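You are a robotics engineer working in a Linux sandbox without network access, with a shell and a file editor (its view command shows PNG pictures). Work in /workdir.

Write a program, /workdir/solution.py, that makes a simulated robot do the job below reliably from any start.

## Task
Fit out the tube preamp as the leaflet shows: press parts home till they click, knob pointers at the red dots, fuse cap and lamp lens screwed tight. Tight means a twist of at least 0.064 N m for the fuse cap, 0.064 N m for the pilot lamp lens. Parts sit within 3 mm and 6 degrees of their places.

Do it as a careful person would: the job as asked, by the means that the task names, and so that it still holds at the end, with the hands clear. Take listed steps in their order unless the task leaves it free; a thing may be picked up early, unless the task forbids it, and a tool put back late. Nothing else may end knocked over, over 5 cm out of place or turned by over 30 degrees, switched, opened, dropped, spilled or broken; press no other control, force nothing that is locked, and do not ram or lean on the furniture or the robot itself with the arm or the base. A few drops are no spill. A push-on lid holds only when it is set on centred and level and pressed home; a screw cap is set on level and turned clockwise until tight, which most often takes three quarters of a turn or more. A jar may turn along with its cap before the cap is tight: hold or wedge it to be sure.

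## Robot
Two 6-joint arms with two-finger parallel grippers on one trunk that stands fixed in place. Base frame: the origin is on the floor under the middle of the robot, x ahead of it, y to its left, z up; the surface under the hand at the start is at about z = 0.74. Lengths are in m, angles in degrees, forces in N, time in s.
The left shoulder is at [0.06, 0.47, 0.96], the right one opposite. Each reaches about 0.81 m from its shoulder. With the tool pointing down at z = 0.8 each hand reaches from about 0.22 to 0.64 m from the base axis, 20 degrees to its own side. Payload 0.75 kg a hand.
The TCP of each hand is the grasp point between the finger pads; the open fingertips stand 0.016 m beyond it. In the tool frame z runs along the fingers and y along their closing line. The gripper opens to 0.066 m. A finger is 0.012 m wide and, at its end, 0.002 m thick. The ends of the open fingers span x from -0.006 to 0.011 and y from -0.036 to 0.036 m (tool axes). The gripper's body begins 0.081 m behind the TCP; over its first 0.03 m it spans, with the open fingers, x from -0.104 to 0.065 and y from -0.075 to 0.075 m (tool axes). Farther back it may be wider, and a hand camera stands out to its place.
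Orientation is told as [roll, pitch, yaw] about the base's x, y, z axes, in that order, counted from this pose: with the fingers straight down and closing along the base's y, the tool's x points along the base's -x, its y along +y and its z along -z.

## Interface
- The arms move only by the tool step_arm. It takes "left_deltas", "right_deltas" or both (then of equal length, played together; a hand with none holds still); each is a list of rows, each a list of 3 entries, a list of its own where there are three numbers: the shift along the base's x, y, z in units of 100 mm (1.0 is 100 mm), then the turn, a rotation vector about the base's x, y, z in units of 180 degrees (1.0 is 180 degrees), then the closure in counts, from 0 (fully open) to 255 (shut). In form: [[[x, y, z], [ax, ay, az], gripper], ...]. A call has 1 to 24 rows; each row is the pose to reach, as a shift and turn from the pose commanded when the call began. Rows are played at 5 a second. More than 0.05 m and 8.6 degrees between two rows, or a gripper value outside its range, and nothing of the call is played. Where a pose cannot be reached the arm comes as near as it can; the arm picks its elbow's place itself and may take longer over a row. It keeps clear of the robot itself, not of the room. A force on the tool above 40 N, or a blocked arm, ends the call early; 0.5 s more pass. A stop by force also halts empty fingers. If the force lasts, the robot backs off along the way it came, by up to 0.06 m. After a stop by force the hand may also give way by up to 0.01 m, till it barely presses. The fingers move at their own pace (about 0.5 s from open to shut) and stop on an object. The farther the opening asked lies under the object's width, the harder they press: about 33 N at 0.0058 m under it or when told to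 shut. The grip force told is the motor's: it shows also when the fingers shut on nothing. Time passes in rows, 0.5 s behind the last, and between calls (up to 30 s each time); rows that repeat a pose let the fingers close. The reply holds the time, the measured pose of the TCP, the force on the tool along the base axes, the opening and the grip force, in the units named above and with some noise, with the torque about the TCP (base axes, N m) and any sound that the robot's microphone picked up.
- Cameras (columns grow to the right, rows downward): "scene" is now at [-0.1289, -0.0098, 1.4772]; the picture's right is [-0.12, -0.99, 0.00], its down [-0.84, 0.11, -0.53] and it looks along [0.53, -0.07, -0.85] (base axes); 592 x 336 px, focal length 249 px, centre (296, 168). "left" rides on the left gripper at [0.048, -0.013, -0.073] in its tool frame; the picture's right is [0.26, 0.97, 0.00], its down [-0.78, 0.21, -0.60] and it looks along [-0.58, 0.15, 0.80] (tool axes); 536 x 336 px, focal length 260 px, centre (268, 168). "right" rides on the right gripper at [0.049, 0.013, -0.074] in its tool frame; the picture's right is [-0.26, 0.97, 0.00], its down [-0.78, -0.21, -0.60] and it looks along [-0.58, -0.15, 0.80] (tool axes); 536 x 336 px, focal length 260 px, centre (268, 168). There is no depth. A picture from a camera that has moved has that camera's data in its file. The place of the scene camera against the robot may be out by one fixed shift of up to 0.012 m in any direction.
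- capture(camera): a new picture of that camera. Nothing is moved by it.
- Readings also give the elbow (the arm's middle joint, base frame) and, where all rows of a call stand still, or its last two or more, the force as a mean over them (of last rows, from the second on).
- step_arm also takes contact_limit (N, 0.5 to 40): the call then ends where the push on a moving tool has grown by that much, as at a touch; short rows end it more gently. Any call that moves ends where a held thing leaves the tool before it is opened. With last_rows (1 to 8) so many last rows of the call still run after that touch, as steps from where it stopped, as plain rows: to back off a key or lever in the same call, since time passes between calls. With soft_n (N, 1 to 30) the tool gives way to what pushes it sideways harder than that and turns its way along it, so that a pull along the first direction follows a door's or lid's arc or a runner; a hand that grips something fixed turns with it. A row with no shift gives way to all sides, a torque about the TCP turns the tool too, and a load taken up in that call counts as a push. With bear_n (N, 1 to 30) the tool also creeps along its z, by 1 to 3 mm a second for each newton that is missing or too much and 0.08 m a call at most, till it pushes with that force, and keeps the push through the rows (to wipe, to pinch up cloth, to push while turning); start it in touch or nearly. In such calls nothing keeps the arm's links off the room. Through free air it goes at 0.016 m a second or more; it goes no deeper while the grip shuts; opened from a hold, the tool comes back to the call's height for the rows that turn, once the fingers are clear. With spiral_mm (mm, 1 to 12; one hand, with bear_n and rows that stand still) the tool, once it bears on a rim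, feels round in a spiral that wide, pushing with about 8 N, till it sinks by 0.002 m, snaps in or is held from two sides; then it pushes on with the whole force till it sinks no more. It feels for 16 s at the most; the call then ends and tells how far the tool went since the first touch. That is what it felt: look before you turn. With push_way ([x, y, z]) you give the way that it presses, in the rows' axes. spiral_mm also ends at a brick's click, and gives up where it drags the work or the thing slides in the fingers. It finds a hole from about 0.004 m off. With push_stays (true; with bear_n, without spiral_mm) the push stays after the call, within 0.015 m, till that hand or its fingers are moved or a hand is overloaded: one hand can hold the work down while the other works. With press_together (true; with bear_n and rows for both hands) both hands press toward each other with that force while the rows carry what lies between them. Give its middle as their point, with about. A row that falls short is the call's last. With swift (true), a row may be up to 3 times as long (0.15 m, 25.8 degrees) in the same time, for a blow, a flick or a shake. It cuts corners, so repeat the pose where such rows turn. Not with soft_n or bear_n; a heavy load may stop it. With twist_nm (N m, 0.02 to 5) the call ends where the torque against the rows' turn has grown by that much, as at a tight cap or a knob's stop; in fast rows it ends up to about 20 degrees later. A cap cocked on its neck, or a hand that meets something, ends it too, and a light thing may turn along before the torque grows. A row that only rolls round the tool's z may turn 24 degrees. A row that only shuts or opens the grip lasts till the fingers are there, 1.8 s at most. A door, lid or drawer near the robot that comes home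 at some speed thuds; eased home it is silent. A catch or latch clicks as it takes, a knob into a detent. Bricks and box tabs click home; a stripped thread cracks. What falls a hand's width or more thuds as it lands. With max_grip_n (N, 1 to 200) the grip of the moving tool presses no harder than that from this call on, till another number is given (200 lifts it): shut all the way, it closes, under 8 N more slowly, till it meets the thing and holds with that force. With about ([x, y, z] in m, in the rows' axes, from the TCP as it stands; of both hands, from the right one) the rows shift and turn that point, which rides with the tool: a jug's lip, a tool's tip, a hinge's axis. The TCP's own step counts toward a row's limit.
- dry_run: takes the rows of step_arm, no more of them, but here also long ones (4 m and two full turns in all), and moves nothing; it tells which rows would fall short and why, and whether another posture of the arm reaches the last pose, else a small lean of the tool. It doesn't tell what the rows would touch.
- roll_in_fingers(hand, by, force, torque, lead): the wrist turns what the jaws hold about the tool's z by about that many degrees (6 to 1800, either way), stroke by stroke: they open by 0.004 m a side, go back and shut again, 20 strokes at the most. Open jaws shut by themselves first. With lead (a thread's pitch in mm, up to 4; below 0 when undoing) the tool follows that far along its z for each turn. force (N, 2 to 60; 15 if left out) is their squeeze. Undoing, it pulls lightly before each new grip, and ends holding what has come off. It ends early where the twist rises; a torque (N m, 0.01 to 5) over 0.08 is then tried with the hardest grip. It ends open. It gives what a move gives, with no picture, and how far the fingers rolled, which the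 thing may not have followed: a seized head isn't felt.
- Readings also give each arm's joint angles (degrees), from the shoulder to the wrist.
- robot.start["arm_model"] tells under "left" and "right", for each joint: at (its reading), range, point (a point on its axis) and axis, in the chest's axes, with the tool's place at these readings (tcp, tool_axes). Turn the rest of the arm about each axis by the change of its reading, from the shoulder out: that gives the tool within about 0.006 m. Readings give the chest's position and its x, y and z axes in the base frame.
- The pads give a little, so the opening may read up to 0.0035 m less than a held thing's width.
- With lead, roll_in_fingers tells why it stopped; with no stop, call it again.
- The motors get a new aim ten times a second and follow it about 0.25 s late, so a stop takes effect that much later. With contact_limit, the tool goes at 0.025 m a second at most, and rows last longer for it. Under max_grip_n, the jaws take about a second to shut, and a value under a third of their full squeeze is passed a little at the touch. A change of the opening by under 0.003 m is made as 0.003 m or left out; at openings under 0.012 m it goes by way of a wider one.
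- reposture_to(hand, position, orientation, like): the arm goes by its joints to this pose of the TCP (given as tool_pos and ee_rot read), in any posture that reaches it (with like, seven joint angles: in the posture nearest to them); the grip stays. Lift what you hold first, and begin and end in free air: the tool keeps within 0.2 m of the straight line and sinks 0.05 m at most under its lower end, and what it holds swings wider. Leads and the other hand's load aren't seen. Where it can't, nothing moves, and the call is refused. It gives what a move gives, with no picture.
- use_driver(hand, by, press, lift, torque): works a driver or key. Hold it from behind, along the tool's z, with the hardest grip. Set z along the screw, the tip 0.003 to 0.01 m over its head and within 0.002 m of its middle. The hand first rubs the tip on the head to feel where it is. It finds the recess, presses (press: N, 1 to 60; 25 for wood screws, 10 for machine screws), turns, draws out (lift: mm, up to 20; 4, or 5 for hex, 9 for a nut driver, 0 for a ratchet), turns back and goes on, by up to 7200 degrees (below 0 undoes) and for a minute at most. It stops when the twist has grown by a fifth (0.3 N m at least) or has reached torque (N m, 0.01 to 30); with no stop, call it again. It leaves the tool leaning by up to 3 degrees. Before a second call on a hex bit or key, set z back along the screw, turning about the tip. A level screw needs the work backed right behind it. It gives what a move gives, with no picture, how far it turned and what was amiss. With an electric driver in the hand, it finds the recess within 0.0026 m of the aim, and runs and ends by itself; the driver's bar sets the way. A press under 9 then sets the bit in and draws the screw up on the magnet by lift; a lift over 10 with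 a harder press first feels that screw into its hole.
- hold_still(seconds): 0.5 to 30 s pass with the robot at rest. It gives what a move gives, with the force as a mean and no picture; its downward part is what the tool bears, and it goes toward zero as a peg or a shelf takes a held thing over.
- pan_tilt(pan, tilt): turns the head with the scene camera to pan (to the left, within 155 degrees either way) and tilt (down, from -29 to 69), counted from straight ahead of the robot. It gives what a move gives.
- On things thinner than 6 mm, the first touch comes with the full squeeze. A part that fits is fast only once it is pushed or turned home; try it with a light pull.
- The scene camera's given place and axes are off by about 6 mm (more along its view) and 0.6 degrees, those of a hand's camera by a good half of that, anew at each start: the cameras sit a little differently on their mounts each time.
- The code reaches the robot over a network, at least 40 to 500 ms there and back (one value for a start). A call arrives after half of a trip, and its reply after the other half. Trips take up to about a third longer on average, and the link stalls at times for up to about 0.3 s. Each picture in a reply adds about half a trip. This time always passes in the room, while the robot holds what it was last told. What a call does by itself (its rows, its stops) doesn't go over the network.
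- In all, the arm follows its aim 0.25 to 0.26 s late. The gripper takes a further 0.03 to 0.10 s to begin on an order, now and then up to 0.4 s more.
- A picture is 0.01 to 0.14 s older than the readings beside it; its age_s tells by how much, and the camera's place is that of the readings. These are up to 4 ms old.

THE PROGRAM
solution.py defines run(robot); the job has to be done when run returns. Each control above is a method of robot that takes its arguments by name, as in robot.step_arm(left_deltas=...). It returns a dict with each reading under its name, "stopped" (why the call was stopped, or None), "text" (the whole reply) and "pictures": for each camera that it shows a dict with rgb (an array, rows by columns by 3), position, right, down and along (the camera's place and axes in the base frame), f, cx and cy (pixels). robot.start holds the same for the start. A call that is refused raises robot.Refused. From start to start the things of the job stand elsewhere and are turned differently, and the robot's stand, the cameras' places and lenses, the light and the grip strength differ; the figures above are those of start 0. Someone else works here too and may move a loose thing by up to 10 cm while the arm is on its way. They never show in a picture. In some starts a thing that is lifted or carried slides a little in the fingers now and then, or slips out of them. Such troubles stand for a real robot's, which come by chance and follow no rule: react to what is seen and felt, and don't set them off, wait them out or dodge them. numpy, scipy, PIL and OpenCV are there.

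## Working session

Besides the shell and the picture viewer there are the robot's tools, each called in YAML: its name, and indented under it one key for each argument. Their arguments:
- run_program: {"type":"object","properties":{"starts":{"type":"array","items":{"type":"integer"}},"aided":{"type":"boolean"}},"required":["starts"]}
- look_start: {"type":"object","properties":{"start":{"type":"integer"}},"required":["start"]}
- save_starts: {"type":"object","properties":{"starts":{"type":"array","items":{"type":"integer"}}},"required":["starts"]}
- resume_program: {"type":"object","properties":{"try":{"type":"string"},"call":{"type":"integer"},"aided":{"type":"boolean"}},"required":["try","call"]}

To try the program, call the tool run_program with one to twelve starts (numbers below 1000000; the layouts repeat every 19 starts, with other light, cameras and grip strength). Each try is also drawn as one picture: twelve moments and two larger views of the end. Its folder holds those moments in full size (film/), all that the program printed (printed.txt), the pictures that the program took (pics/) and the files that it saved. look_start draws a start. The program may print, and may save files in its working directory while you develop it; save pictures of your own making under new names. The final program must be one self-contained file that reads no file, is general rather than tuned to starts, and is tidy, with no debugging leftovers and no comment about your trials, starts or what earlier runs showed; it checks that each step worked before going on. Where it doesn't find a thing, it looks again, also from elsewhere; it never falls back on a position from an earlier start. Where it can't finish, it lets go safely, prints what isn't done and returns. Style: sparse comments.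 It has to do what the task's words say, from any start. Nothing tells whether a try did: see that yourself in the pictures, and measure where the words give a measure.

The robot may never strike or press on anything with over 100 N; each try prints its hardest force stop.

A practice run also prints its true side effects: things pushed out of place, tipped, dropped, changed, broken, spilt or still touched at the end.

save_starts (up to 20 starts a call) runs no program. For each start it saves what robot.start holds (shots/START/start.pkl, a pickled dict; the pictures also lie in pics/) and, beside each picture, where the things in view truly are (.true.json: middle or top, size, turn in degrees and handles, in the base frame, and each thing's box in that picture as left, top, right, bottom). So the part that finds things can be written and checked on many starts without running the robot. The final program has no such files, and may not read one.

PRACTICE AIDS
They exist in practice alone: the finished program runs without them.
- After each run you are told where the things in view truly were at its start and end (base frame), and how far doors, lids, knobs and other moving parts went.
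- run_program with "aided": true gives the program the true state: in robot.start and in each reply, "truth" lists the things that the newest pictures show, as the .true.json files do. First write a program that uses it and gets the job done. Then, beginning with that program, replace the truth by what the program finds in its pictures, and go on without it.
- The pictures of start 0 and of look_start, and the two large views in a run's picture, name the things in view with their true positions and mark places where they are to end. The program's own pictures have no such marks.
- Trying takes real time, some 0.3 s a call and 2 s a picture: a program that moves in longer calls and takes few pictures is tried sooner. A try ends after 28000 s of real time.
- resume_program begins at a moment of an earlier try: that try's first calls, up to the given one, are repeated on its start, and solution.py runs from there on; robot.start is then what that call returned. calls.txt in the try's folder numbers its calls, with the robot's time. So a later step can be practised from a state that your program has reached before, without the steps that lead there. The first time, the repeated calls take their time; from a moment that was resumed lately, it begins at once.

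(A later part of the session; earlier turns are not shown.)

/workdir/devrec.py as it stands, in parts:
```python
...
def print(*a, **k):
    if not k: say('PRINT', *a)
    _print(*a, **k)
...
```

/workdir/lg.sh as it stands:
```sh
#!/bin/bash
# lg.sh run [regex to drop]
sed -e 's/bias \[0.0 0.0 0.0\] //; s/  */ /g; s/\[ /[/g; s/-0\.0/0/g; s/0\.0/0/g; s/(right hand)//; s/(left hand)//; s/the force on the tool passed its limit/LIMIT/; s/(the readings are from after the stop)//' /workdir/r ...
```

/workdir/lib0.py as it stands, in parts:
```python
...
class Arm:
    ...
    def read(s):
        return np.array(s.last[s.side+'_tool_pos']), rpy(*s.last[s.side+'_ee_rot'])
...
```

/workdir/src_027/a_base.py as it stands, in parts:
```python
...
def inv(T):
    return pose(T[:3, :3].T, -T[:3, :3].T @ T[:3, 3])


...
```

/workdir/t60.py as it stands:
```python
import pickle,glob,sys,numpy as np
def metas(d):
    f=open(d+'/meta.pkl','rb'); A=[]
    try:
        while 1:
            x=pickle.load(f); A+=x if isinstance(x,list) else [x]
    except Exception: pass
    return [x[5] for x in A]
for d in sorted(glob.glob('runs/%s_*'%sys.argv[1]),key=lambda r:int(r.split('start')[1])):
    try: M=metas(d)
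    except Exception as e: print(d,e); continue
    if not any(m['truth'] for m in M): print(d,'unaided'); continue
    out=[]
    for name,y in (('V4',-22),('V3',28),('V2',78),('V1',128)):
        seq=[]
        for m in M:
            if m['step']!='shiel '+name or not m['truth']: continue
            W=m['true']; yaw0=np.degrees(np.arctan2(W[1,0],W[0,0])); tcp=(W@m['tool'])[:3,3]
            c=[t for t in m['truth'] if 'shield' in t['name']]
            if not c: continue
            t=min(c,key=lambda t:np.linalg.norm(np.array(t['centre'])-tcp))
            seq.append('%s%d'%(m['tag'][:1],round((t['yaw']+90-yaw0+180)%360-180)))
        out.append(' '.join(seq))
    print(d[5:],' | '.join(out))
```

run_program:
  starts: [2,8,10,1,3,11,15,17]
  aided: true

```text
start 2: the program ran to its end; ended at 683 s after 294 calls; force stops 0; side effects: none; picture: runs/029_start2/film.png
truly, at the start (base frame, m): preamp chassis middle [0.529, 0.05, 0.808], turned -90.0 degrees; small vacuum tube middle [0.489, 0.35, 0.788], turned -90.0 degrees; tube shield middle [0.679, -0.165, 0.783], turned -90.0 degrees; small vacuum tube middle [0.489, 0.285, 0.788], turned -90.0 degrees; tube shield middle [0.679, -0.225, 0.783], turned -90.0 degrees; small vacuum tube middle [0.549, 0.35, 0.788], turned -90.0 degrees; tube shield middle [0.617, -0.165, 0.783], turned -90.0 degrees; small vacuum tube middle [0.549, 0.285, 0.788], turned -90.0 degrees; tube shield middle [0.617, -0.225, 0.783], turned -90.0 degrees; input transformer middle [0.619, 0.355, 0.788], turned -90.0 degrees; input transformer middle [0.619, 0.28, 0.788], turned -90.0 degrees; large rectifier tube middle [0.682, 0.318, 0.8], turned -90.0 degrees; gain knob middle [0.544, -0.165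, 0.761], turned -90.0 degrees; level knob middle [0.544, -0.225, 0.761], turned -90.0 degrees; gain knob middle [0.479, -0.165, 0.761], turned -90.0 degrees; level knob middle [0.479, -0.225, 0.761], turned -90.0 degrees
truly, at the end (base frame, m): preamp chassis middle [0.529, 0.05, 0.808], turned -90.0 degrees; ceramic fuse middle [0.479, -0.285, 0.768], turned -90.0 degrees; small vacuum tube middle [0.489, 0.35, 0.788], turned -90.0 degrees; tube shield middle [0.679, -0.165, 0.783], turned -90.0 degrees; small vacuum tube middle [0.489, 0.285, 0.788], turned -90.0 degrees; tube shield middle [0.679, -0.225, 0.783], turned -90.0 degrees; small vacuum tube middle [0.549, 0.35, 0.788], turned -90.0 degrees; tube shield middle [0.617, -0.165, 0.783], turned -90.0 degrees; small vacuum tube middle [0.549, 0.285, 0.788], turned -90.0 degrees; tube shield middle [0.531, 0.028, 0.834], turned -114.0 degrees; input transformer middle [0.591, 0.1, 0.833], turned -175.0 degrees; input transformer middle [0.591, 0.165, 0.833], turned -90.0 degrees; large rectifier tube middle [0.683, 0.317, 0.8], turned -91.0 degrees; gain knob middle [0.544, -0.165, 0.761], turned -90.0 degrees; level knob middle [0.544, -0.225, 0.761], turned -89.0 degrees; gain knob middle [0.479, -0.165, 0.761], turned -90.0 degrees
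INPUT 2: the input transformer has left the fingers
INPUT 2: the arm met something on its way
INPUT 1: the input transformer has left the fingers
V4: the tube shield has left the fingers
end at 683 s

start 8: the program ran to its end; ended at 796 s after 368 calls; force stops 0; side effects: none; picture: runs/029_start8/film.png
truly, at the start (base frame, m): preamp chassis middle [0.515, 0.029, 0.808], turned -90.0 degrees; ceramic fuse middle [0.464, -0.306, 0.768], turned -90.0 degrees; small vacuum tube middle [0.476, 0.329, 0.788], turned -90.0 degrees; tube shield middle [0.665, -0.187, 0.783], turned -90.0 degrees; small vacuum tube middle [0.476, 0.264, 0.788], turned -90.0 degrees; tube shield middle [0.665, -0.247, 0.783], turned -90.0 degrees; small vacuum tube middle [0.536, 0.329, 0.788], turned -90.0 degrees; tube shield middle [0.603, -0.186, 0.783], turned -90.0 degrees; small vacuum tube middle [0.536, 0.264, 0.788], turned -90.0 degrees; tube shield middle [0.603, -0.246, 0.783], turned -90.0 degrees; input transformer middle [0.606, 0.334, 0.788], turned -90.0 degrees; input transformer middle [0.606, 0.259, 0.788], turned -90.0 degrees; large rectifier tube middle [0.669, 0.296, 0.8], turned -90.0 degrees; gain knob middle [0.53, -0.186, 0.761], turned -90.0 degrees; level knob middle [0.53, -0.246, 0.761], turned -90.0 degrees; gain knob middle [0.465, -0.186, 0.761], turned -90.0 degrees
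truly, at the end (base frame, m): preamp chassis middle [0.515, 0.029, 0.808], turned -90.0 degrees; ceramic fuse middle [0.464, -0.306, 0.768], turned -90.0 degrees; small vacuum tube middle [0.476, 0.329, 0.788], turned -90.0 degrees; tube shield middle [0.665, -0.187, 0.783], turned -90.0 degrees; small vacuum tube middle [0.476, 0.264, 0.788], turned -90.0 degrees; tube shield middle [0.665, -0.247, 0.783], turned -90.0 degrees; small vacuum tube middle [0.536, 0.329, 0.788], turned -90.0 degrees; tube shield middle [0.603, -0.186, 0.783], turned -90.0 degrees; small vacuum tube middle [0.536, 0.264, 0.788], turned -90.0 degrees; tube shield middle [0.603, -0.246, 0.783], turned -90.0 degrees; input transformer middle [0.577, 0.079, 0.833], turned -94.0 degrees; input transformer middle [0.578, 0.144, 0.833], turned -97.0 degrees; large rectifier tube middle [0.67, 0.296, 0.8], turned -90.0 degrees; gain knob middle [0.53, -0.186, 0.761], turned -90.0 degrees; level knob middle [0.53, -0.246, 0.761], turned -90.0 degrees; gain knob middle [0.465, -0.186, 0.761], turned -90.0 degrees
INPUT 2: the input transformer has left the fingers
INPUT 2: the arm met something on its way
INPUT 2: the input transformer has left the fingers
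INPUT 1: the input transformer has left the fingers
INPUT 1: the arm met something on its way
FUSE: the fuse cap has left the fingers
end at 796 s

start 10: the program ran to its end; ended at 966 s after 347 calls; force stops 0; side effects: none; picture: runs/029_start10/film.png
truly, at the start (base frame, m): preamp chassis middle [0.533, 0.064, 0.808], turned -92.0 degrees; small vacuum tube middle [0.503, 0.365, 0.788], turned -92.0 degrees; tube shield middle [0.676, -0.156, 0.783], turned -92.0 degrees; small vacuum tube middle [0.501, 0.3, 0.788], turned -92.0 degrees; tube shield middle [0.675, -0.216, 0.783], turned -92.0 degrees; small vacuum tube middle [0.563, 0.363, 0.788], turned -92.0 degrees; tube shield middle [0.615, -0.154, 0.783], turned -92.0 degrees; small vacuum tube middle [0.561, 0.298, 0.788], turned -92.0 degrees; tube shield middle [0.613, -0.214, 0.783], turned -92.0 degrees; input transformer middle [0.633, 0.366, 0.788], turned -92.0 degrees; input transformer middle [0.631, 0.291, 0.788], turned -92.0 degrees; large rectifier tube middle [0.695, 0.327, 0.8], turned -92.0 degrees; gain knob middle [0.542, -0.151, 0.761], turned -92.0 degrees; level knob middle [0.54, -0.211, 0.761], turned -92.0 degrees; gain knob middle [0.477, -0.149, 0.761], turned -92.0 degrees; level knob middle [0.475, -0.209, 0.761], turned -92.0 degrees
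truly, at the end (base frame, m): preamp chassis middle [0.533, 0.064, 0.808], turned -92.0 degrees; ceramic fuse middle [0.491, -0.189, 0.768], turned -86.0 degrees; small vacuum tube middle [0.368, 0.07, 0.769], turned 80.0 degrees; tube shield middle [0.676, -0.156, 0.783], turned -92.0 degrees; small vacuum tube middle [0.535, 0.042, 0.832], turned -92.0 degrees; tube shield middle [0.675, -0.216, 0.783], turned -92.0 degrees; small vacuum tube middle [0.563, 0.363, 0.788], turned -92.0 degrees; tube shield middle [0.615, -0.154, 0.783], turned -92.0 degrees; small vacuum tube middle [0.561, 0.298, 0.788], turned -92.0 degrees; tube shield middle [0.613, -0.214, 0.783], turned -92.0 degrees; input transformer middle [0.597, 0.112, 0.833], turned -24.0 degrees; input transformer middle [0.631, 0.291, 0.788], turned -92.0 degrees; large rectifier tube middle [0.696, 0.326, 0.8], turned -92.0 degrees; gain knob middle [0.542, -0.151, 0.761], turned -92.0 degrees; level knob middle [0.54, -0.211, 0.761], turned -92.0 degrees; gain knob middle [0.477, -0.149, 0.761], turned -92.0 degrees
INPUT 2: the input transformer has left the fingers
V4: the small tube has left the fingers
FUSE: the fuse has left the fingers
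FUSE: the fuse lies where no hand can take it
FUSE: the fuse lies where no hand can take it
FUSE: the fuse lies where no hand can take it
FUSE: the fuse lies where no hand can take it
GAVE UP dev: too many stock takings
end at 966 s

start 1: the program ran to its end; ended at 937 s after 395 calls; force stops 0; side effects: none; picture: runs/029_start1/film.png
truly, at the start (base frame, m): preamp chassis middle [0.525, 0.053, 0.808], turned -90.0 degrees; small vacuum tube middle [0.487, 0.354, 0.788], turned -90.0 degrees; tube shield middle [0.674, -0.162, 0.783], turned -90.0 degrees; small vacuum tube middle [0.486, 0.289, 0.788], turned -90.0 degrees; tube shield middle [0.674, -0.222, 0.783], turned -90.0 degrees; small vacuum tube middle [0.547, 0.353, 0.788], turned -90.0 degrees; tube shield middle [0.612, -0.162, 0.783], turned -90.0 degrees; small vacuum tube middle [0.546, 0.288, 0.788], turned -90.0 degrees; tube shield middle [0.612, -0.222, 0.783], turned -90.0 degrees; input transformer middle [0.617, 0.358, 0.788], turned -90.0 degrees; input transformer middle [0.616, 0.283, 0.788], turned -90.0 degrees; large rectifier tube middle [0.679, 0.321, 0.8], turned -90.0 degrees; gain knob middle [0.539, -0.162, 0.761], turned -90.0 degrees; level knob middle [0.539, -0.222, 0.761], turned -90.0 degrees; gain knob middle [0.474, -0.161, 0.761], turned -90.0 degrees; level knob middle [0.474, -0.221, 0.761], turned -90.0 degrees
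truly, at the end (base frame, m): preamp chassis middle [0.525, 0.053, 0.808], turned -90.0 degrees; ceramic fuse middle [0.473, -0.281, 0.768], turned -90.0 degrees; small vacuum tube middle [0.487, 0.354, 0.788], turned -90.0 degrees; tube shield middle [0.674, -0.162, 0.783], turned -90.0 degrees; small vacuum tube middle [0.486, 0.289, 0.788], turned -90.0 degrees; tube shield middle [0.674, -0.222, 0.783], turned -90.0 degrees; tube shield middle [0.612, -0.162, 0.783], turned -90.0 degrees; small vacuum tube middle [0.546, 0.288, 0.788], turned -90.0 degrees; tube shield middle [0.612, -0.222, 0.783], turned -90.0 degrees; input transformer middle [0.587, 0.103, 0.833], turned -10.0 degrees; input transformer middle [0.588, 0.168, 0.833], turned -42.0 degrees; large rectifier tube middle [0.587, 0.031, 0.844], turned 12.0 degrees; gain knob middle [0.539, -0.162, 0.761], turned -90.0 degrees; level knob middle [0.539, -0.222, 0.761], turned -90.0 degrees; gain knob middle [0.474, -0.161, 0.761], turned -90.0 degrees; level knob middle [0.474, -0.221, 0.761], turned -90.0 degrees
INPUT 2: the input transformer has left the fingers
INPUT 2: the arm met something on its way
INPUT 2: the input transformer has left the fingers
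INPUT 1: the input transformer has left the fingers
INPUT 1: the arm met something on its way
RECTIFIER: the rectifier has left the fingers
end at 936 s

start 3: the program ran to its end; ended at 877 s after 336 calls; force stops 0; side effects: none; picture: runs/029_start3/film.png
truly, at the start (base frame, m): preamp chassis middle [0.539, 0.056, 0.808], turned -88.0 degrees; small vacuum tube middle [0.489, 0.354, 0.788], turned -88.0 degrees; tube shield middle [0.697, -0.154, 0.783], turned -88.0 degrees; small vacuum tube middle [0.491, 0.289, 0.788], turned -88.0 degrees; tube shield middle [0.699, -0.214, 0.783], turned -88.0 degrees; small vacuum tube middle [0.549, 0.356, 0.788], turned -88.0 degrees; tube shield middle [0.635, -0.156, 0.783], turned -88.0 degrees; small vacuum tube middle [0.551, 0.291, 0.788], turned -88.0 degrees; tube shield middle [0.637, -0.216, 0.783], turned -88.0 degrees; input transformer middle [0.618, 0.364, 0.788], turned -88.0 degrees; input transformer middle [0.621, 0.289, 0.788], turned -88.0 degrees; large rectifier tube middle [0.683, 0.329, 0.8], turned -88.0 degrees; gain knob middle [0.562, -0.158, 0.761], turned -88.0 degrees; level knob middle [0.564, -0.218, 0.761], turned -88.0 degrees; gain knob middle [0.497, -0.161, 0.761], turned -88.0 degrees; level knob middle [0.499, -0.221, 0.761], turned -88.0 degrees
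truly, at the end (base frame, m): preamp chassis middle [0.539, 0.056, 0.808], turned -88.0 degrees; ceramic fuse middle [0.501, -0.281, 0.768], turned -88.0 degrees; tube shield middle [0.697, -0.154, 0.783], turned -88.0 degrees; small vacuum tube middle [0.491, 0.289, 0.788], turned -88.0 degrees; tube shield middle [0.699, -0.214, 0.783], turned -88.0 degrees; tube shield middle [0.635, -0.156, 0.783], turned -88.0 degrees; tube shield middle [0.637, -0.216, 0.783], turned -88.0 degrees; input transformer middle [0.599, 0.108, 0.833], turned -104.0 degrees; input transformer middle [0.597, 0.173, 0.833], turned 33.0 degrees; large rectifier tube middle [0.683, 0.329, 0.8], turned -90.0 degrees; gain knob middle [0.562, -0.158, 0.761], turned -88.0 degrees; level knob middle [0.564, -0.218, 0.761], turned -88.0 degrees; gain knob middle [0.497, -0.161, 0.761], turned -88.0 degrees; level knob middle [0.499, -0.221, 0.761], turned -88.0 degrees; fuse cap middle [0.566, -0.278, 0.764], turned -88.0 degrees; pilot lamp lens middle [0.639, -0.276, 0.762], turned -88.0 degrees
INPUT 2: the input transformer has left the fingers
INPUT 1: the arm met something on its way
the input transformer has left the fingers
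V4: the small tube has left the fingers
V4: the arm met something on its way
GAVE UP dev: too many stock takings
end at 876 s

start 11: the program ran to its end; ended at 987 s after 419 calls; force stops 0; side effects: none; picture: runs/029_start11/film.png
truly, at the start (base frame, m): preamp chassis middle [0.529, 0.05, 0.808], turned -90.0 degrees; small vacuum tube middle [0.489, 0.35, 0.788], turned -90.0 degrees; tube shield middle [0.679, -0.165, 0.783], turned -90.0 degrees; small vacuum tube middle [0.489, 0.285, 0.788], turned -90.0 degrees; tube shield middle [0.679, -0.225, 0.783], turned -90.0 degrees; small vacuum tube middle [0.549, 0.35, 0.788], turned -90.0 degrees; tube shield middle [0.617, -0.165, 0.783], turned -90.0 degrees; small vacuum tube middle [0.549, 0.285, 0.788], turned -90.0 degrees; tube shield middle [0.617, -0.225, 0.783], turned -90.0 degrees; input transformer middle [0.619, 0.355, 0.788], turned -90.0 degrees; input transformer middle [0.619, 0.28, 0.788], turned -90.0 degrees; large rectifier tube middle [0.682, 0.318, 0.8], turned -90.0 degrees; gain knob middle [0.544, -0.165, 0.761], turned -90.0 degrees; level knob middle [0.544, -0.225, 0.761], turned -90.0 degrees; gain knob middle [0.479, -0.165, 0.761], turned -90.0 degrees; level knob middle [0.479, -0.225, 0.761], turned -90.0 degrees
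truly, at the end (base frame, m): preamp chassis middle [0.529, 0.05, 0.808], turned -90.0 degrees; ceramic fuse middle [0.479, -0.285, 0.768], turned -90.0 degrees; small vacuum tube middle [0.489, 0.35, 0.788], turned -90.0 degrees; tube shield middle [0.679, -0.165, 0.783], turned -90.0 degrees; small vacuum tube middle [0.489, 0.285, 0.788], turned -90.0 degrees; tube shield middle [0.679, -0.225, 0.783], turned -90.0 degrees; small vacuum tube middle [0.549, 0.35, 0.788], turned -90.0 degrees; tube shield middle [0.617, -0.165, 0.783], turned -90.0 degrees; small vacuum tube middle [0.549, 0.285, 0.788], turned -90.0 degrees; tube shield middle [0.531, 0.128, 0.834], turned 68.0 degrees; input transformer middle [0.591, 0.099, 0.833], turned -112.0 degrees; input transformer middle [0.619, 0.28, 0.788], turned -90.0 degrees; large rectifier tube middle [0.682, 0.318, 0.8], turned -90.0 degrees; gain knob middle [0.586, -0.209, 0.761], turned -94.0 degrees; level knob middle [0.544, -0.225, 0.761], turned -90.0 degrees; gain knob middle [0.479, -0.165, 0.761], turned -90.0 degrees
INPUT 2: the input transformer has left the fingers
INPUT 2: the input transformer has left the fingers
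INPUT 2: the arm met something on its way
V2: the tube shield has left the fingers
V2: the arm met something on its way
V2: the arm met something on its way
POWER: the lamp lens has left the fingers
end at 987 s

start 15: the program ran to its end; ended at 556 s after 207 calls; force stops 0; side effects: w input0 on the floor; picture: runs/029_start15/film.png
truly, at the start (base frame, m): preamp chassis middle [0.523, 0.064, 0.808], turned -91.0 degrees; small vacuum tube middle [0.487, 0.365, 0.788], turned -91.0 degrees; tube shield middle [0.67, -0.153, 0.783], turned -91.0 degrees; small vacuum tube middle [0.486, 0.3, 0.788], turned -91.0 degrees; tube shield middle [0.669, -0.213, 0.783], turned -91.0 degrees; small vacuum tube middle [0.547, 0.364, 0.788], turned -91.0 degrees; tube shield middle [0.608, -0.152, 0.783], turned -91.0 degrees; small vacuum tube middle [0.546, 0.299, 0.788], turned -91.0 degrees; tube shield middle [0.607, -0.212, 0.783], turned -91.0 degrees; input transformer middle [0.617, 0.368, 0.788], turned -91.0 degrees; input transformer middle [0.616, 0.293, 0.788], turned -91.0 degrees; large rectifier tube middle [0.68, 0.33, 0.8], turned -91.0 degrees; gain knob middle [0.535, -0.151, 0.761], turned -91.0 degrees; level knob middle [0.534, -0.211, 0.761], turned -91.0 degrees; gain knob middle [0.47, -0.15, 0.761], turned -91.0 degrees; level knob middle [0.469, -0.21, 0.761], turned -91.0 degrees
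truly, at the end (base frame, m): preamp chassis middle [0.523, 0.064, 0.808], turned -91.0 degrees; ceramic fuse middle [0.469, -0.27, 0.768], turned -91.0 degrees; small vacuum tube middle [0.487, 0.365, 0.788], turned -91.0 degrees; tube shield middle [0.67, -0.153, 0.783], turned -91.0 degrees; small vacuum tube middle [0.486, 0.3, 0.788], turned -91.0 degrees; tube shield middle [0.669, -0.213, 0.783], turned -91.0 degrees; small vacuum tube middle [0.547, 0.364, 0.788], turned -91.0 degrees; tube shield middle [0.608, -0.152, 0.783], turned -91.0 degrees; small vacuum tube middle [0.546, 0.299, 0.788], turned -91.0 degrees; tube shield middle [0.607, -0.212, 0.783], turned -91.0 degrees; input transformer middle [0.616, 0.293, 0.788], turned -91.0 degrees; large rectifier tube middle [0.68, 0.33, 0.8], turned -90.0 degrees; gain knob middle [0.535, -0.151, 0.761], turned -91.0 degrees; level knob middle [0.534, -0.211, 0.761], turned -91.0 degrees; gain knob middle [0.461, 0.085, 0.814], turned -91.0 degrees; level knob middle [0.469, -0.21, 0.761], turned -91.0 degrees
INPUT 2: the input transformer has left the fingers
INPUT 2: the arm met something on its way
GAVE UP dev: too many stock takings
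GAVE UP dev: too many stock takings
GAIN 2: the gain knob has left the fingers
end at 555 s

start 17: the program ran to its end; ended at 695 s after 260 calls; force stops 0; side effects: none; picture: runs/029_start17/film.png
truly, at the start (base frame, m): preamp chassis middle [0.52, 0.058, 0.808], turned -88.0 degrees; small vacuum tube middle [0.47, 0.357, 0.788], turned -88.0 degrees; tube shield middle [0.677, -0.152, 0.783], turned -88.0 degrees; small vacuum tube middle [0.472, 0.292, 0.788], turned -88.0 degrees; tube shield middle [0.679, -0.212, 0.783], turned -88.0 degrees; small vacuum tube middle [0.53, 0.359, 0.788], turned -88.0 degrees; tube shield middle [0.615, -0.154, 0.783], turned -88.0 degrees; small vacuum tube middle [0.532, 0.294, 0.788], turned -88.0 degrees; tube shield middle [0.617, -0.214, 0.783], turned -88.0 degrees; input transformer middle [0.6, 0.366, 0.788], turned -88.0 degrees; input transformer middle [0.602, 0.291, 0.788], turned -88.0 degrees; large rectifier tube middle [0.664, 0.331, 0.8], turned -88.0 degrees; gain knob middle [0.542, -0.156, 0.761], turned -88.0 degrees; level knob middle [0.544, -0.216, 0.761], turned -88.0 degrees; gain knob middle [0.477, -0.158, 0.761], turned -88.0 degrees; level knob middle [0.479, -0.218, 0.761], turned -88.0 degrees
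truly, at the end (base frame, m): preamp chassis middle [0.52, 0.058, 0.808], turned -88.0 degrees; ceramic fuse middle [0.481, -0.278, 0.768], turned -88.0 degrees; small vacuum tube middle [0.338, 0.007, 0.769], turned -124.0 degrees; tube shield middle [0.677, -0.152, 0.783], turned -88.0 degrees; small vacuum tube middle [0.519, 0.136, 0.832], turned -88.0 degrees; tube shield middle [0.679, -0.212, 0.783], turned -88.0 degrees; small vacuum tube middle [0.53, 0.359, 0.788], turned -88.0 degrees; tube shield middle [0.615, -0.154, 0.783], turned -88.0 degrees; small vacuum tube middle [0.532, 0.294, 0.788], turned -88.0 degrees; tube shield middle [0.617, -0.214, 0.783], turned -88.0 degrees; input transformer middle [0.58, 0.11, 0.833], turned -5.0 degrees; input transformer middle [0.602, 0.291, 0.788], turned -88.0 degrees; large rectifier tube middle [0.587, 0.046, 0.851], turned -87.0 degrees; gain knob middle [0.542, -0.156, 0.761], turned -88.0 degrees; level knob middle [0.544, -0.216, 0.761], turned -88.0 degrees; gain knob middle [0.477, -0.158, 0.761], turned -88.0 degrees
INPUT 2: the input transformer has left the fingers
RECTIFIER: the rectifier has left the fingers
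RECTIFIER: the arm met something on its way
RECTIFIER: the arm met something on its way
GAVE UP dev: too many stock takings
V2: the arm met something on its way
end at 694 s
```

```bash
cd /workdir && for n in 2 8 1 3 11 15 17; do echo == $n; ./lg.sh 029_start$n "zzz" 230 | grep -E -B1 "PRINT.*(met something)" | grep -v "^--" | grep -v PRINT; done; echo; ./lg.sh 029_start8 "found|wall" 170 | sed -n 7,42p
```

```text
== 2
 226 trans INPUT2:pre >> left hand out of reach, approached as far as the arm can: row 15 (row 15: the arm would meet the robot's body; short by 003 m and 1.0 degrees)
== 8
 222 trans INPUT2:pre >> left hand out of reach, approached as far as the arm can: row 17 (row 17: the arm would meet the robot's body; short by 009 m and 0 degrees)
 484 trans INPUT1:pre >> left hand out of reach, approached as far as the arm can: row 17 (row 17: the arm would meet the robot's body; short by 009 m and 0 degrees)
== 1
 238 trans INPUT2:pre >> left hand out of reach, approached as far as the arm can: row 18 (row 18: the arm would meet the robot's body; short by 008 m and 0 degrees)
 623 trans INPUT1:pre >> left hand out of reach, approached as far as the arm can: row 18 (row 18: the arm would meet the robot's body; short by 004 m and 0 degrees)
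== 3
 330 trans INPUT1:high DROP at [73.8 169.6 18.6]
 833 tube V4:stock places [170 -197 -39] [31.0 30 29.0 29.0 23.0 23.0]
== 11
 319 trans INPUT2:pre >> left hand out of reach, approached as far as the arm can: row 18 (row 18: the arm would meet the robot's body; short by 006 m and 0 degrees)
 601 shiel V2:pre >> right hand out of reach, approached as far as the arm can: row 11 (row 11: the arm would meet the robot's body; short by 003 m and 4.0 degrees)
 607 shiel V2:pre >> right hand out of reach, approached as far as the arm can: row 3 (row 3: the arm would meet the robot's body; short by 008 m and 1.0 degrees)
== 15
 338 trans INPUT2:examine >> left hand out of reach, approached as far as the arm can: row 11 (row 11: the arm would meet the robot's body; short by 005 m and 1.0 degrees)
== 17
 416 recti RECTIF:examine examined 0.16 [126.9 -185.3 -39.4] h-62 l90 
 624 recti RECTIF:examine >> right hand out of reach, approached as far as the arm can: row 14 (row 14: the arm would meet the robot's body; short by 006 m and 7.0 degrees)
 645 tube V2:high DROP at [4.5 90.7 30.5]

 114 trans INPUT2:shut load 1.50 1.35 moved [0.3 0.1 0.2] tilt 0 yaw -0 | err [-1.9 1.1 -0.3] yaw 0 tilt 0
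 117 trans INPUT2:high DROP at [83.1 307.3 -4.9]
 120 trans INPUT2:high PRINT INPUT 2: the input transformer has left the fingers
 134 trans INPUT2:stock TRUE input transformer [126.0 324.0 -18.0] tilt 90
 134 trans INPUT2:stock places [124 326 -19]* [134 329 -28]* [148 312 -19] [160 311 -30] [139 325 -8] [50 43.0 33.0 30 28.0 27.0]
 161 trans INPUT2:examine examined 0.52 [123.5 325.8 -19.6] h4 l90 | err [-2.5 1.8 -1.6] yaw 3 tilt 90
 161 trans INPUT2:examine relay left [111 325 -12] h-176 t18 [-154 6 -36] h28 t18
 174 trans INPUT2:pre locate 1.09 [1.0 0.2 4.0] yaw -143 | err [-1.5 1.9 2.3] yaw 3 tilt 90
 176 trans INPUT2:at locate 0.96 [0.2 -0.1 -0.6] yaw -143 | err [-1.3 1.8 1.8] yaw 3 tilt 90
 176 trans INPUT2:at grasp error [-0.1 -0.5 0.2]
 178 trans INPUT2:shut width 34.7
 178 trans INPUT2:shut load 1.35 1.32 moved [0 0 0] tilt 90 yaw -64 | err [-0.8 2.2 1.8] yaw 3 tilt 90
 193 trans INPUT2:high load 1.26 1.19 moved [0 0 0] tilt 90 yaw -17 | err [-1.7 -0.7 3.2] yaw 210 tilt 91
 196 trans INPUT2:down lowered [1.1 -1.3 3.2] tilt 90 F [-2.4 2.6 9.6]
 212 trans INPUT2:examine examined 0.58 [-162.6 0.6 -43.7] h-152 l90 | err [-0.6 0.6 0.3] yaw 208 tilt 90
 212 trans INPUT2: relay left [-169 -3 -38] h-152 t42 [-170 46 -26] h40 t48
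 222 trans INPUT2:pre >> left hand out of reach, approached as far as the arm can: row 17 (row 17: the arm would meet the robot's body; short by 009 m and 0 degrees)
 222 trans INPUT2:pre PRINT INPUT 2: the arm met something on its way
 224 trans INPUT2: relay left [-169 -3 -38] h28 t42 [-168 45 -26] h-120 t48
 234 trans INPUT2:pre locate 1.11 [-0.9 -1.1 0.8] yaw 134 | err [-1.5 -0.6 1.1] yaw 208 tilt 90
 236 trans INPUT2:at locate 0.99 [-0.2 0 0] yaw 134 | err [-1.7 -0.6 1.1] yaw 208 tilt 90
 236 trans INPUT2:at grasp error [2.7 0.6 0.7]
 239 trans INPUT2:at locate 1.01 [0.2 0 -0.1] yaw 134 | err [-1.5 -0.6 1.0] yaw 208 tilt 90
 239 trans INPUT2:at grasp error [0.8 1.0 -0.9]
 241 trans INPUT2:shut width 34.7
 241 trans INPUT2:shut load 1.16 0.86 moved [0.9 -0.9 -0.2] tilt 89 yaw 134 | err [-1.9 -0.3 0.9] yaw 209 tilt 90
 251 trans INPUT2:high load 1.15 1.14 moved [0 0 0] tilt 0 yaw -116 bias [0.6 -0.7 -0.6] | err [-1.1 -0.6 1.1] yaw 2 tilt 1
 254 trans INPUT2:down lowered [-0.5 -2.0 0.4] tilt 0.3 F [-4.0 8.6 6.5]
 270 trans INPUT2:examine examined 0.75 [-164.5 50 -32.5] h0 l0 | err [-1.5 0 0.5] yaw 2 tilt 0
 270 trans INPUT2: move left [-166 52 -23] h-50 t20 [60 52 39] h-50 t20
 278 trans INPUT2:pre locate 1.39 [0.2 -0.1 1.1] yaw 0 | err [-1.3 -0.1 1.6] yaw 2 tilt 0
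 280 trans INPUT2:at locate 1.06 [0 0 -0.7] yaw 0 | err [-1.4 -0.1 0.9] yaw 2 tilt 0
 280 trans INPUT2:at grasp error [-0.5 -0.7 2.3]
 283 trans INPUT2:at locate 1.05 [-0.3 0.2 0.3] yaw 0 | err [-1.6 0.1 1.1] yaw 2 tilt 0
 283 trans INPUT2:at grasp error [1.6 0.3 1.3]
 285 trans INPUT2:shut width 34.7
```

```bash
cd /workdir && f(){ ./lg.sh 029_start$1 "zzz" 175 | grep -E "$2" | grep -E "DROP|examined|TRUE|places|PRINT|found|relay" | awk '{k=$0; sub(/^ *[0-9]+ /,"",k); if(!(k in s)){s[k]=1; print}}' | head -$3; echo; }; f 10 "fuse FUSE" 14; f 17 "recti RECTIF" 22; f 3 "tube V4" 16
```

```text
 725 fuse FUSE:high DROP at [-34.8 -254.3 25.0]
 728 fuse FUSE:high PRINT FUSE: the fuse has left the fingers
 745 fuse FUSE:stock places [-36 -254 -31] [-36 -254 -31] [-29 -255 -48] [-53 -332 -34] [40 40 33.0 32.0 30 21.0]
 772 fuse FUSE:examine examined 0.41 [-34.9 -253.8 -34.7] h38 l178 | err [-1.7 0.6 -0.7] yaw 6 tilt 0
 772 fuse FUSE:examine PRINT FUSE: the fuse lies where no hand can take it
 803 fuse FUSE:stock places [-36 -254 -32] [-36 -254 -31] [-53 -332 -33] [38.0 38.0 34.0 34.0 32.0 29.0]
 831 fuse FUSE:examine examined 0.41 [-35.2 -253.9 -34.0] h23 l180 | err [-2.1 0.4 0] yaw 6 tilt 0
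 862 fuse FUSE:stock places [-36 -254 -31] [-36 -254 -31] [-29 -255 -47] [42.0 42.0 33.0 33.0 31.0 31.0]
 890 fuse FUSE:examine examined 0.40 [-35.5 -253.8 -34.0] h-166 l179 | err [-2.4 0.5 0] yaw 6 tilt 0
 919 fuse FUSE:stock places [-36 -253 -33] [-36 -253 -32] [-36 -253 -33] [-54 -332 -33] [41.0 41.0 41.0 32.0 29.0 28.0]
 948 fuse FUSE:examine examined 0.41 [-34.8 -253.4 -34.7] h90 l178 | err [-1.7 0.9 -0.7] yaw 6 tilt 0
 962 fuse FUSE: PRINT GAVE UP dev: too many stock takings

 355 recti RECTIF:high DROP at [65.2 -11.5 73.6]
 359 recti RECTIF:high PRINT RECTIFIER: the rectifier has left the fingers
 376 recti RECTIF:stock places [111 -180 -27] [262 195 -24] [-103 67 -33] [60 -229 -10] [133 -203 -34] [3 -184 -43] [34.0 34.0 33.0 33.0 32.0 30]
 416 recti RECTIF:examine examined 0.16 [126.6 -185.8 -39.8] h-60 l88 
 416 recti RECTIF:examine examined 0.16 [126.9 -185.3 -39.4] h-62 l90 
 429 recti RECTIF:examine PRINT RECTIFIER: the arm met something on its way
 448 recti RECTIF:stock places [12 103 13] [169 250 -44] [37.0 29.0 25.0 25.0 25.0 22.0]
 479 recti RECTIF:examine examined 0.29 [35.1 119.7 2.4] h169 l90 
 479 recti RECTIF:examine examined 0.25 [16.3 111.8 4.3] h120 l93 
 498 recti RECTIF:examine examined 0.22 [148.3 227.0 -13.5] h-87 l90 
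 498 recti RECTIF:examine examined 0.20 [168.1 247.5 -44.4] h-83 l86 
 520 recti RECTIF:stock places [22.0 22.0 19.0 17.0 17.0 16.0]
 553 recti RECTIF:stock places [-376 32 -24] [-381 25 -39] [-102 -2 -15] [-295 -92 -41] [-289 -79 -20] [-23 27 15] [41.0 40 39.0 33.0 32.0 32.0]
 586 recti RECTIF:examine examined 0.19 [-393.9 -1.7 -50.3] h152 l157 
 586 recti RECTIF:examine examined 0.17 [-387.1 52.4 -24.9] h66 l12 
 604 recti RECTIF:examine examined 0.31 [-97.6 -19.7 -21.3] h91 l90 
 604 recti RECTIF:examine examined 0.25 [-113.0 16.6 -52.2] h90 l90 
 627 recti RECTIF: PRINT GAVE UP dev: too many stock takings

 546 tube V4:high DROP at [-41.2 300.9 51.4]
 549 tube V4:high PRINT V4: the small tube has left the fingers
 565 tube V4:stock found 0.51 small tube [-40 300 -43.0]
 565 tube V4:stock places [-40 300 -14] [94 304 -41] [47 136 12] [88 306 -32] [94 228 -41] [37 112 10] [39 105 7] [38.0 37.0 36.0 32.0 31.0 30]
 594 tube V4:examine examined 0.57 [-40 300 -14.0] h0 l0 | err [-0.4 0.4 0] yaw -1 tilt 0
 594 tube V4:examine examined 0.36 [-41.0 300 -10.8] h-26 l1 | err [-1.4 0.4 3.2] yaw -1 tilt 0
 594 tube V4:examine examined 0.26 [-39.8 300 -25.8] h39 l178 | err [-0.2 0.4 -11.8] yaw -1 tilt 0
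 611 tube V4:examine examined 0.32 [90.9 304.5 -39.7] h156 l21 
 611 tube V4:examine examined 0.30 [93.4 308.2 -45.0] h-148 l21 
 628 tube V4:examine examined 0.27 [72.7 148.8 1.2] h4 l90 
 628 tube V4:examine examined 0.26 [29.5 149.2 -0.7] h-179 l91 
 645 tube V4:examine examined 0.32 [92.6 227.1 -42.3] h147 l25 
 645 tube V4:examine examined 0.24 [118.0 240.5 -21.0] h0 l0 
 645 tube V4:examine examined 0.19 [95.8 205.0 -40.2] h179 l90 
 661 tube V4:examine examined 0.28 [23.8 86.0 7.3] h14 l89 
 661 tube V4:examine examined 0.26 [13.7 105.7 5.0] h-140 l90 
```

```bash
cd /workdir && for n in 8 1 11; do echo == $n; ./lg.sh 029_start$n "wall" 170 | grep -B4 -A3 -E "held thing left" | head -9; done; echo; ./lg.sh 029_start3 "wall" 150 | sed -n '/INPUT1:high DROP/,/tube V4:high DROP/p' | grep -E "DROP|examined|TRUE|PRINT|found|relay|replaced|move " | head -20; python3 - <<'F'
import pickle,sys
exec(open('/workdir/t60.py').read().split('for d in')[0])
M=metas('runs/029_start3'); last=None
for m in M:
    t=[(round(T[0,3]*1e3),round(T[1,3]*1e3)) for k,T,_,_ in m['parts'] if k=='small tube']
    tr=[(np.round((np.linalg.inv(m['true'])@np.r_[x['centre'],1])[:3]*1e3).astype(int).tolist(),x['tilt']) for x in m['truth'] or [] if 'small' in x['name']]
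    if len(t)!=last: print(m['t'],m['step'],m['tag'],t,tr); last=len(t)
F
```

```text
== 8
 283 trans INPUT2:at locate 1.05 [-0.3 0.2 0.3] yaw 0 | err [-1.6 0.1 1.1] yaw 2 tilt 0
 283 trans INPUT2:at grasp error [1.6 0.3 1.3]
 285 trans INPUT2:shut width 34.7
 285 trans INPUT2:shut load 1.44 1.42 moved [0 0 0] tilt 0 yaw 0 bias [0.5 -0.1 -0.4] | err [-1.8 -0.5 1.2] yaw 1 tilt 0
 290 trans INPUT2:high >> stopped in row 6 : the held thing left the tool;=
 290 trans INPUT2:high PRINT INPUT 2: the input transformer has left the fingers
 305 trans INPUT2:stock found 0.73 input transformer [-167.0 51.0 -62.0]
 305 trans INPUT2:stock places [-167 51 -32] [-167 51 -32] [-167 51 -33] [39 60 11] [54 119 6] [61.0 59.0 28.0 27.0 23.0 22.0]
== 1
 297 trans INPUT2:at locate 1.11 [0.1 -0.4 -0.5] yaw 0 | err [-0.6 -1.7 0.7] yaw -39 tilt 0
 297 trans INPUT2:at grasp error [-1.6 0.1 0.8]
 299 trans INPUT2:shut width 34.8
 299 trans INPUT2:shut load 1.51 1.47 moved [0 0 0] tilt 0 yaw -0 bias [0.4 0.6 -0.4] | err [-1.2 -1.3 0.8] yaw -39 tilt 0
 305 trans INPUT2:high >> stopped in row 11 : the held thing left the tool;=
 305 trans INPUT2:high PRINT INPUT 2: the input transformer has left the fingers
 320 trans INPUT2:stock TRUE input transformer [-183.0 35.0 -44.0] tilt 90
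 320 trans INPUT2:stock places [94 233 -21] [-184 33 -41]* [-184 38 -30]* [-176 54 -34] [-132 -162 -36] [-200 51 -49] [54.0 51.0 45.0 39.0 37.0 35.0]
== 11
 256 trans INPUT2:at locate 1.03 [0 0.1 0] yaw 31 | err [-1.3 3.2 0.6] yaw 209 tilt 90
 256 trans INPUT2:at grasp error [1.1 -0.1 2.2]
 258 trans INPUT2:shut width 35.0
 258 trans INPUT2:shut load 1.26 1.21 moved [0 0 0] tilt 89 yaw 42 bias [-0.6 2.1 0.1] | err [-1.4 2.6 0.9] yaw 209 tilt 90
 262 trans INPUT2:high >> stopped in row 1 : the held thing left the tool;=
 262 trans INPUT2:high PRINT INPUT 2: the input transformer has left the fingers
 281 trans INPUT2:stock TRUE input transformer [-161.0 -4.0 -44.0] tilt 90
 281 trans INPUT2:stock places [-161 -3 -43]* [-172 -7 -38]* [-175 -6 -32] [-164 -3 -39]* [73 217 -8] [54.0 47.0 46.0 46.0 39.0 23.0]

 330 trans INPUT1:high DROP at [73.8 169.6 18.6]
 334 trans INPUT1:high PRINT INPUT 1: the arm met something on its way
 340 trans INPUT1:high PRINT the input transformer has left the fingers
 357 trans INPUT1:stock TRUE input transformer [-22.7 94.9 21.0] tilt 98
 387 trans INPUT1:examine examined 0.56 [-22.9 95.0 23.1] h139 l99 | err [-0.2 0.2 2.1] yaw 99 tilt 98
 387 trans INPUT1:examine relay left [-25 95 31] h-39 t12 [-164 -2 -36] h32 t15
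 441 trans INPUT1:examine examined 0.59 [-165.3 0.6 -44.0] h-150 l90 | err [-0.2 0.8 0] yaw 209 tilt 90
 441 trans INPUT1: relay left [-171 -3 -38] h-150 t42 [-170 46 -26] h40 t48
 494 trans INPUT1:examine examined 0.75 [-164.6 49.0 -32.5] h0 l0 | err [-1.2 0.3 0.5] yaw 121 tilt 0
 494 trans INPUT1: move left [-166 50 -23] h-50 t12 [61 116 39] h-50 t12
 526 tube V4: move left [-42 301 -8] h-30 t20 [0 -21 35] h-30 t20
 546 tube V4:high DROP at [-41.2 300.9 51.4]
8.4   [] [([-40, 235, -14], 0), ([20, 299, -14], 0)]
98.9  stock [(20, 235), (20, 300), (-40, 300), (-41, 235)] [([-40, 235, -14], 0), ([20, 299, -14], 0), ([20, 234, -14], 0)]
553.6 tube V4 stock [(20, 235), (20, 300), (-41, 235)] [([-40, 300, -14], 0), ([-40, 235, -14], 0), ([20, 299, -14], 0), ([20, 234, -14], 0)]
```

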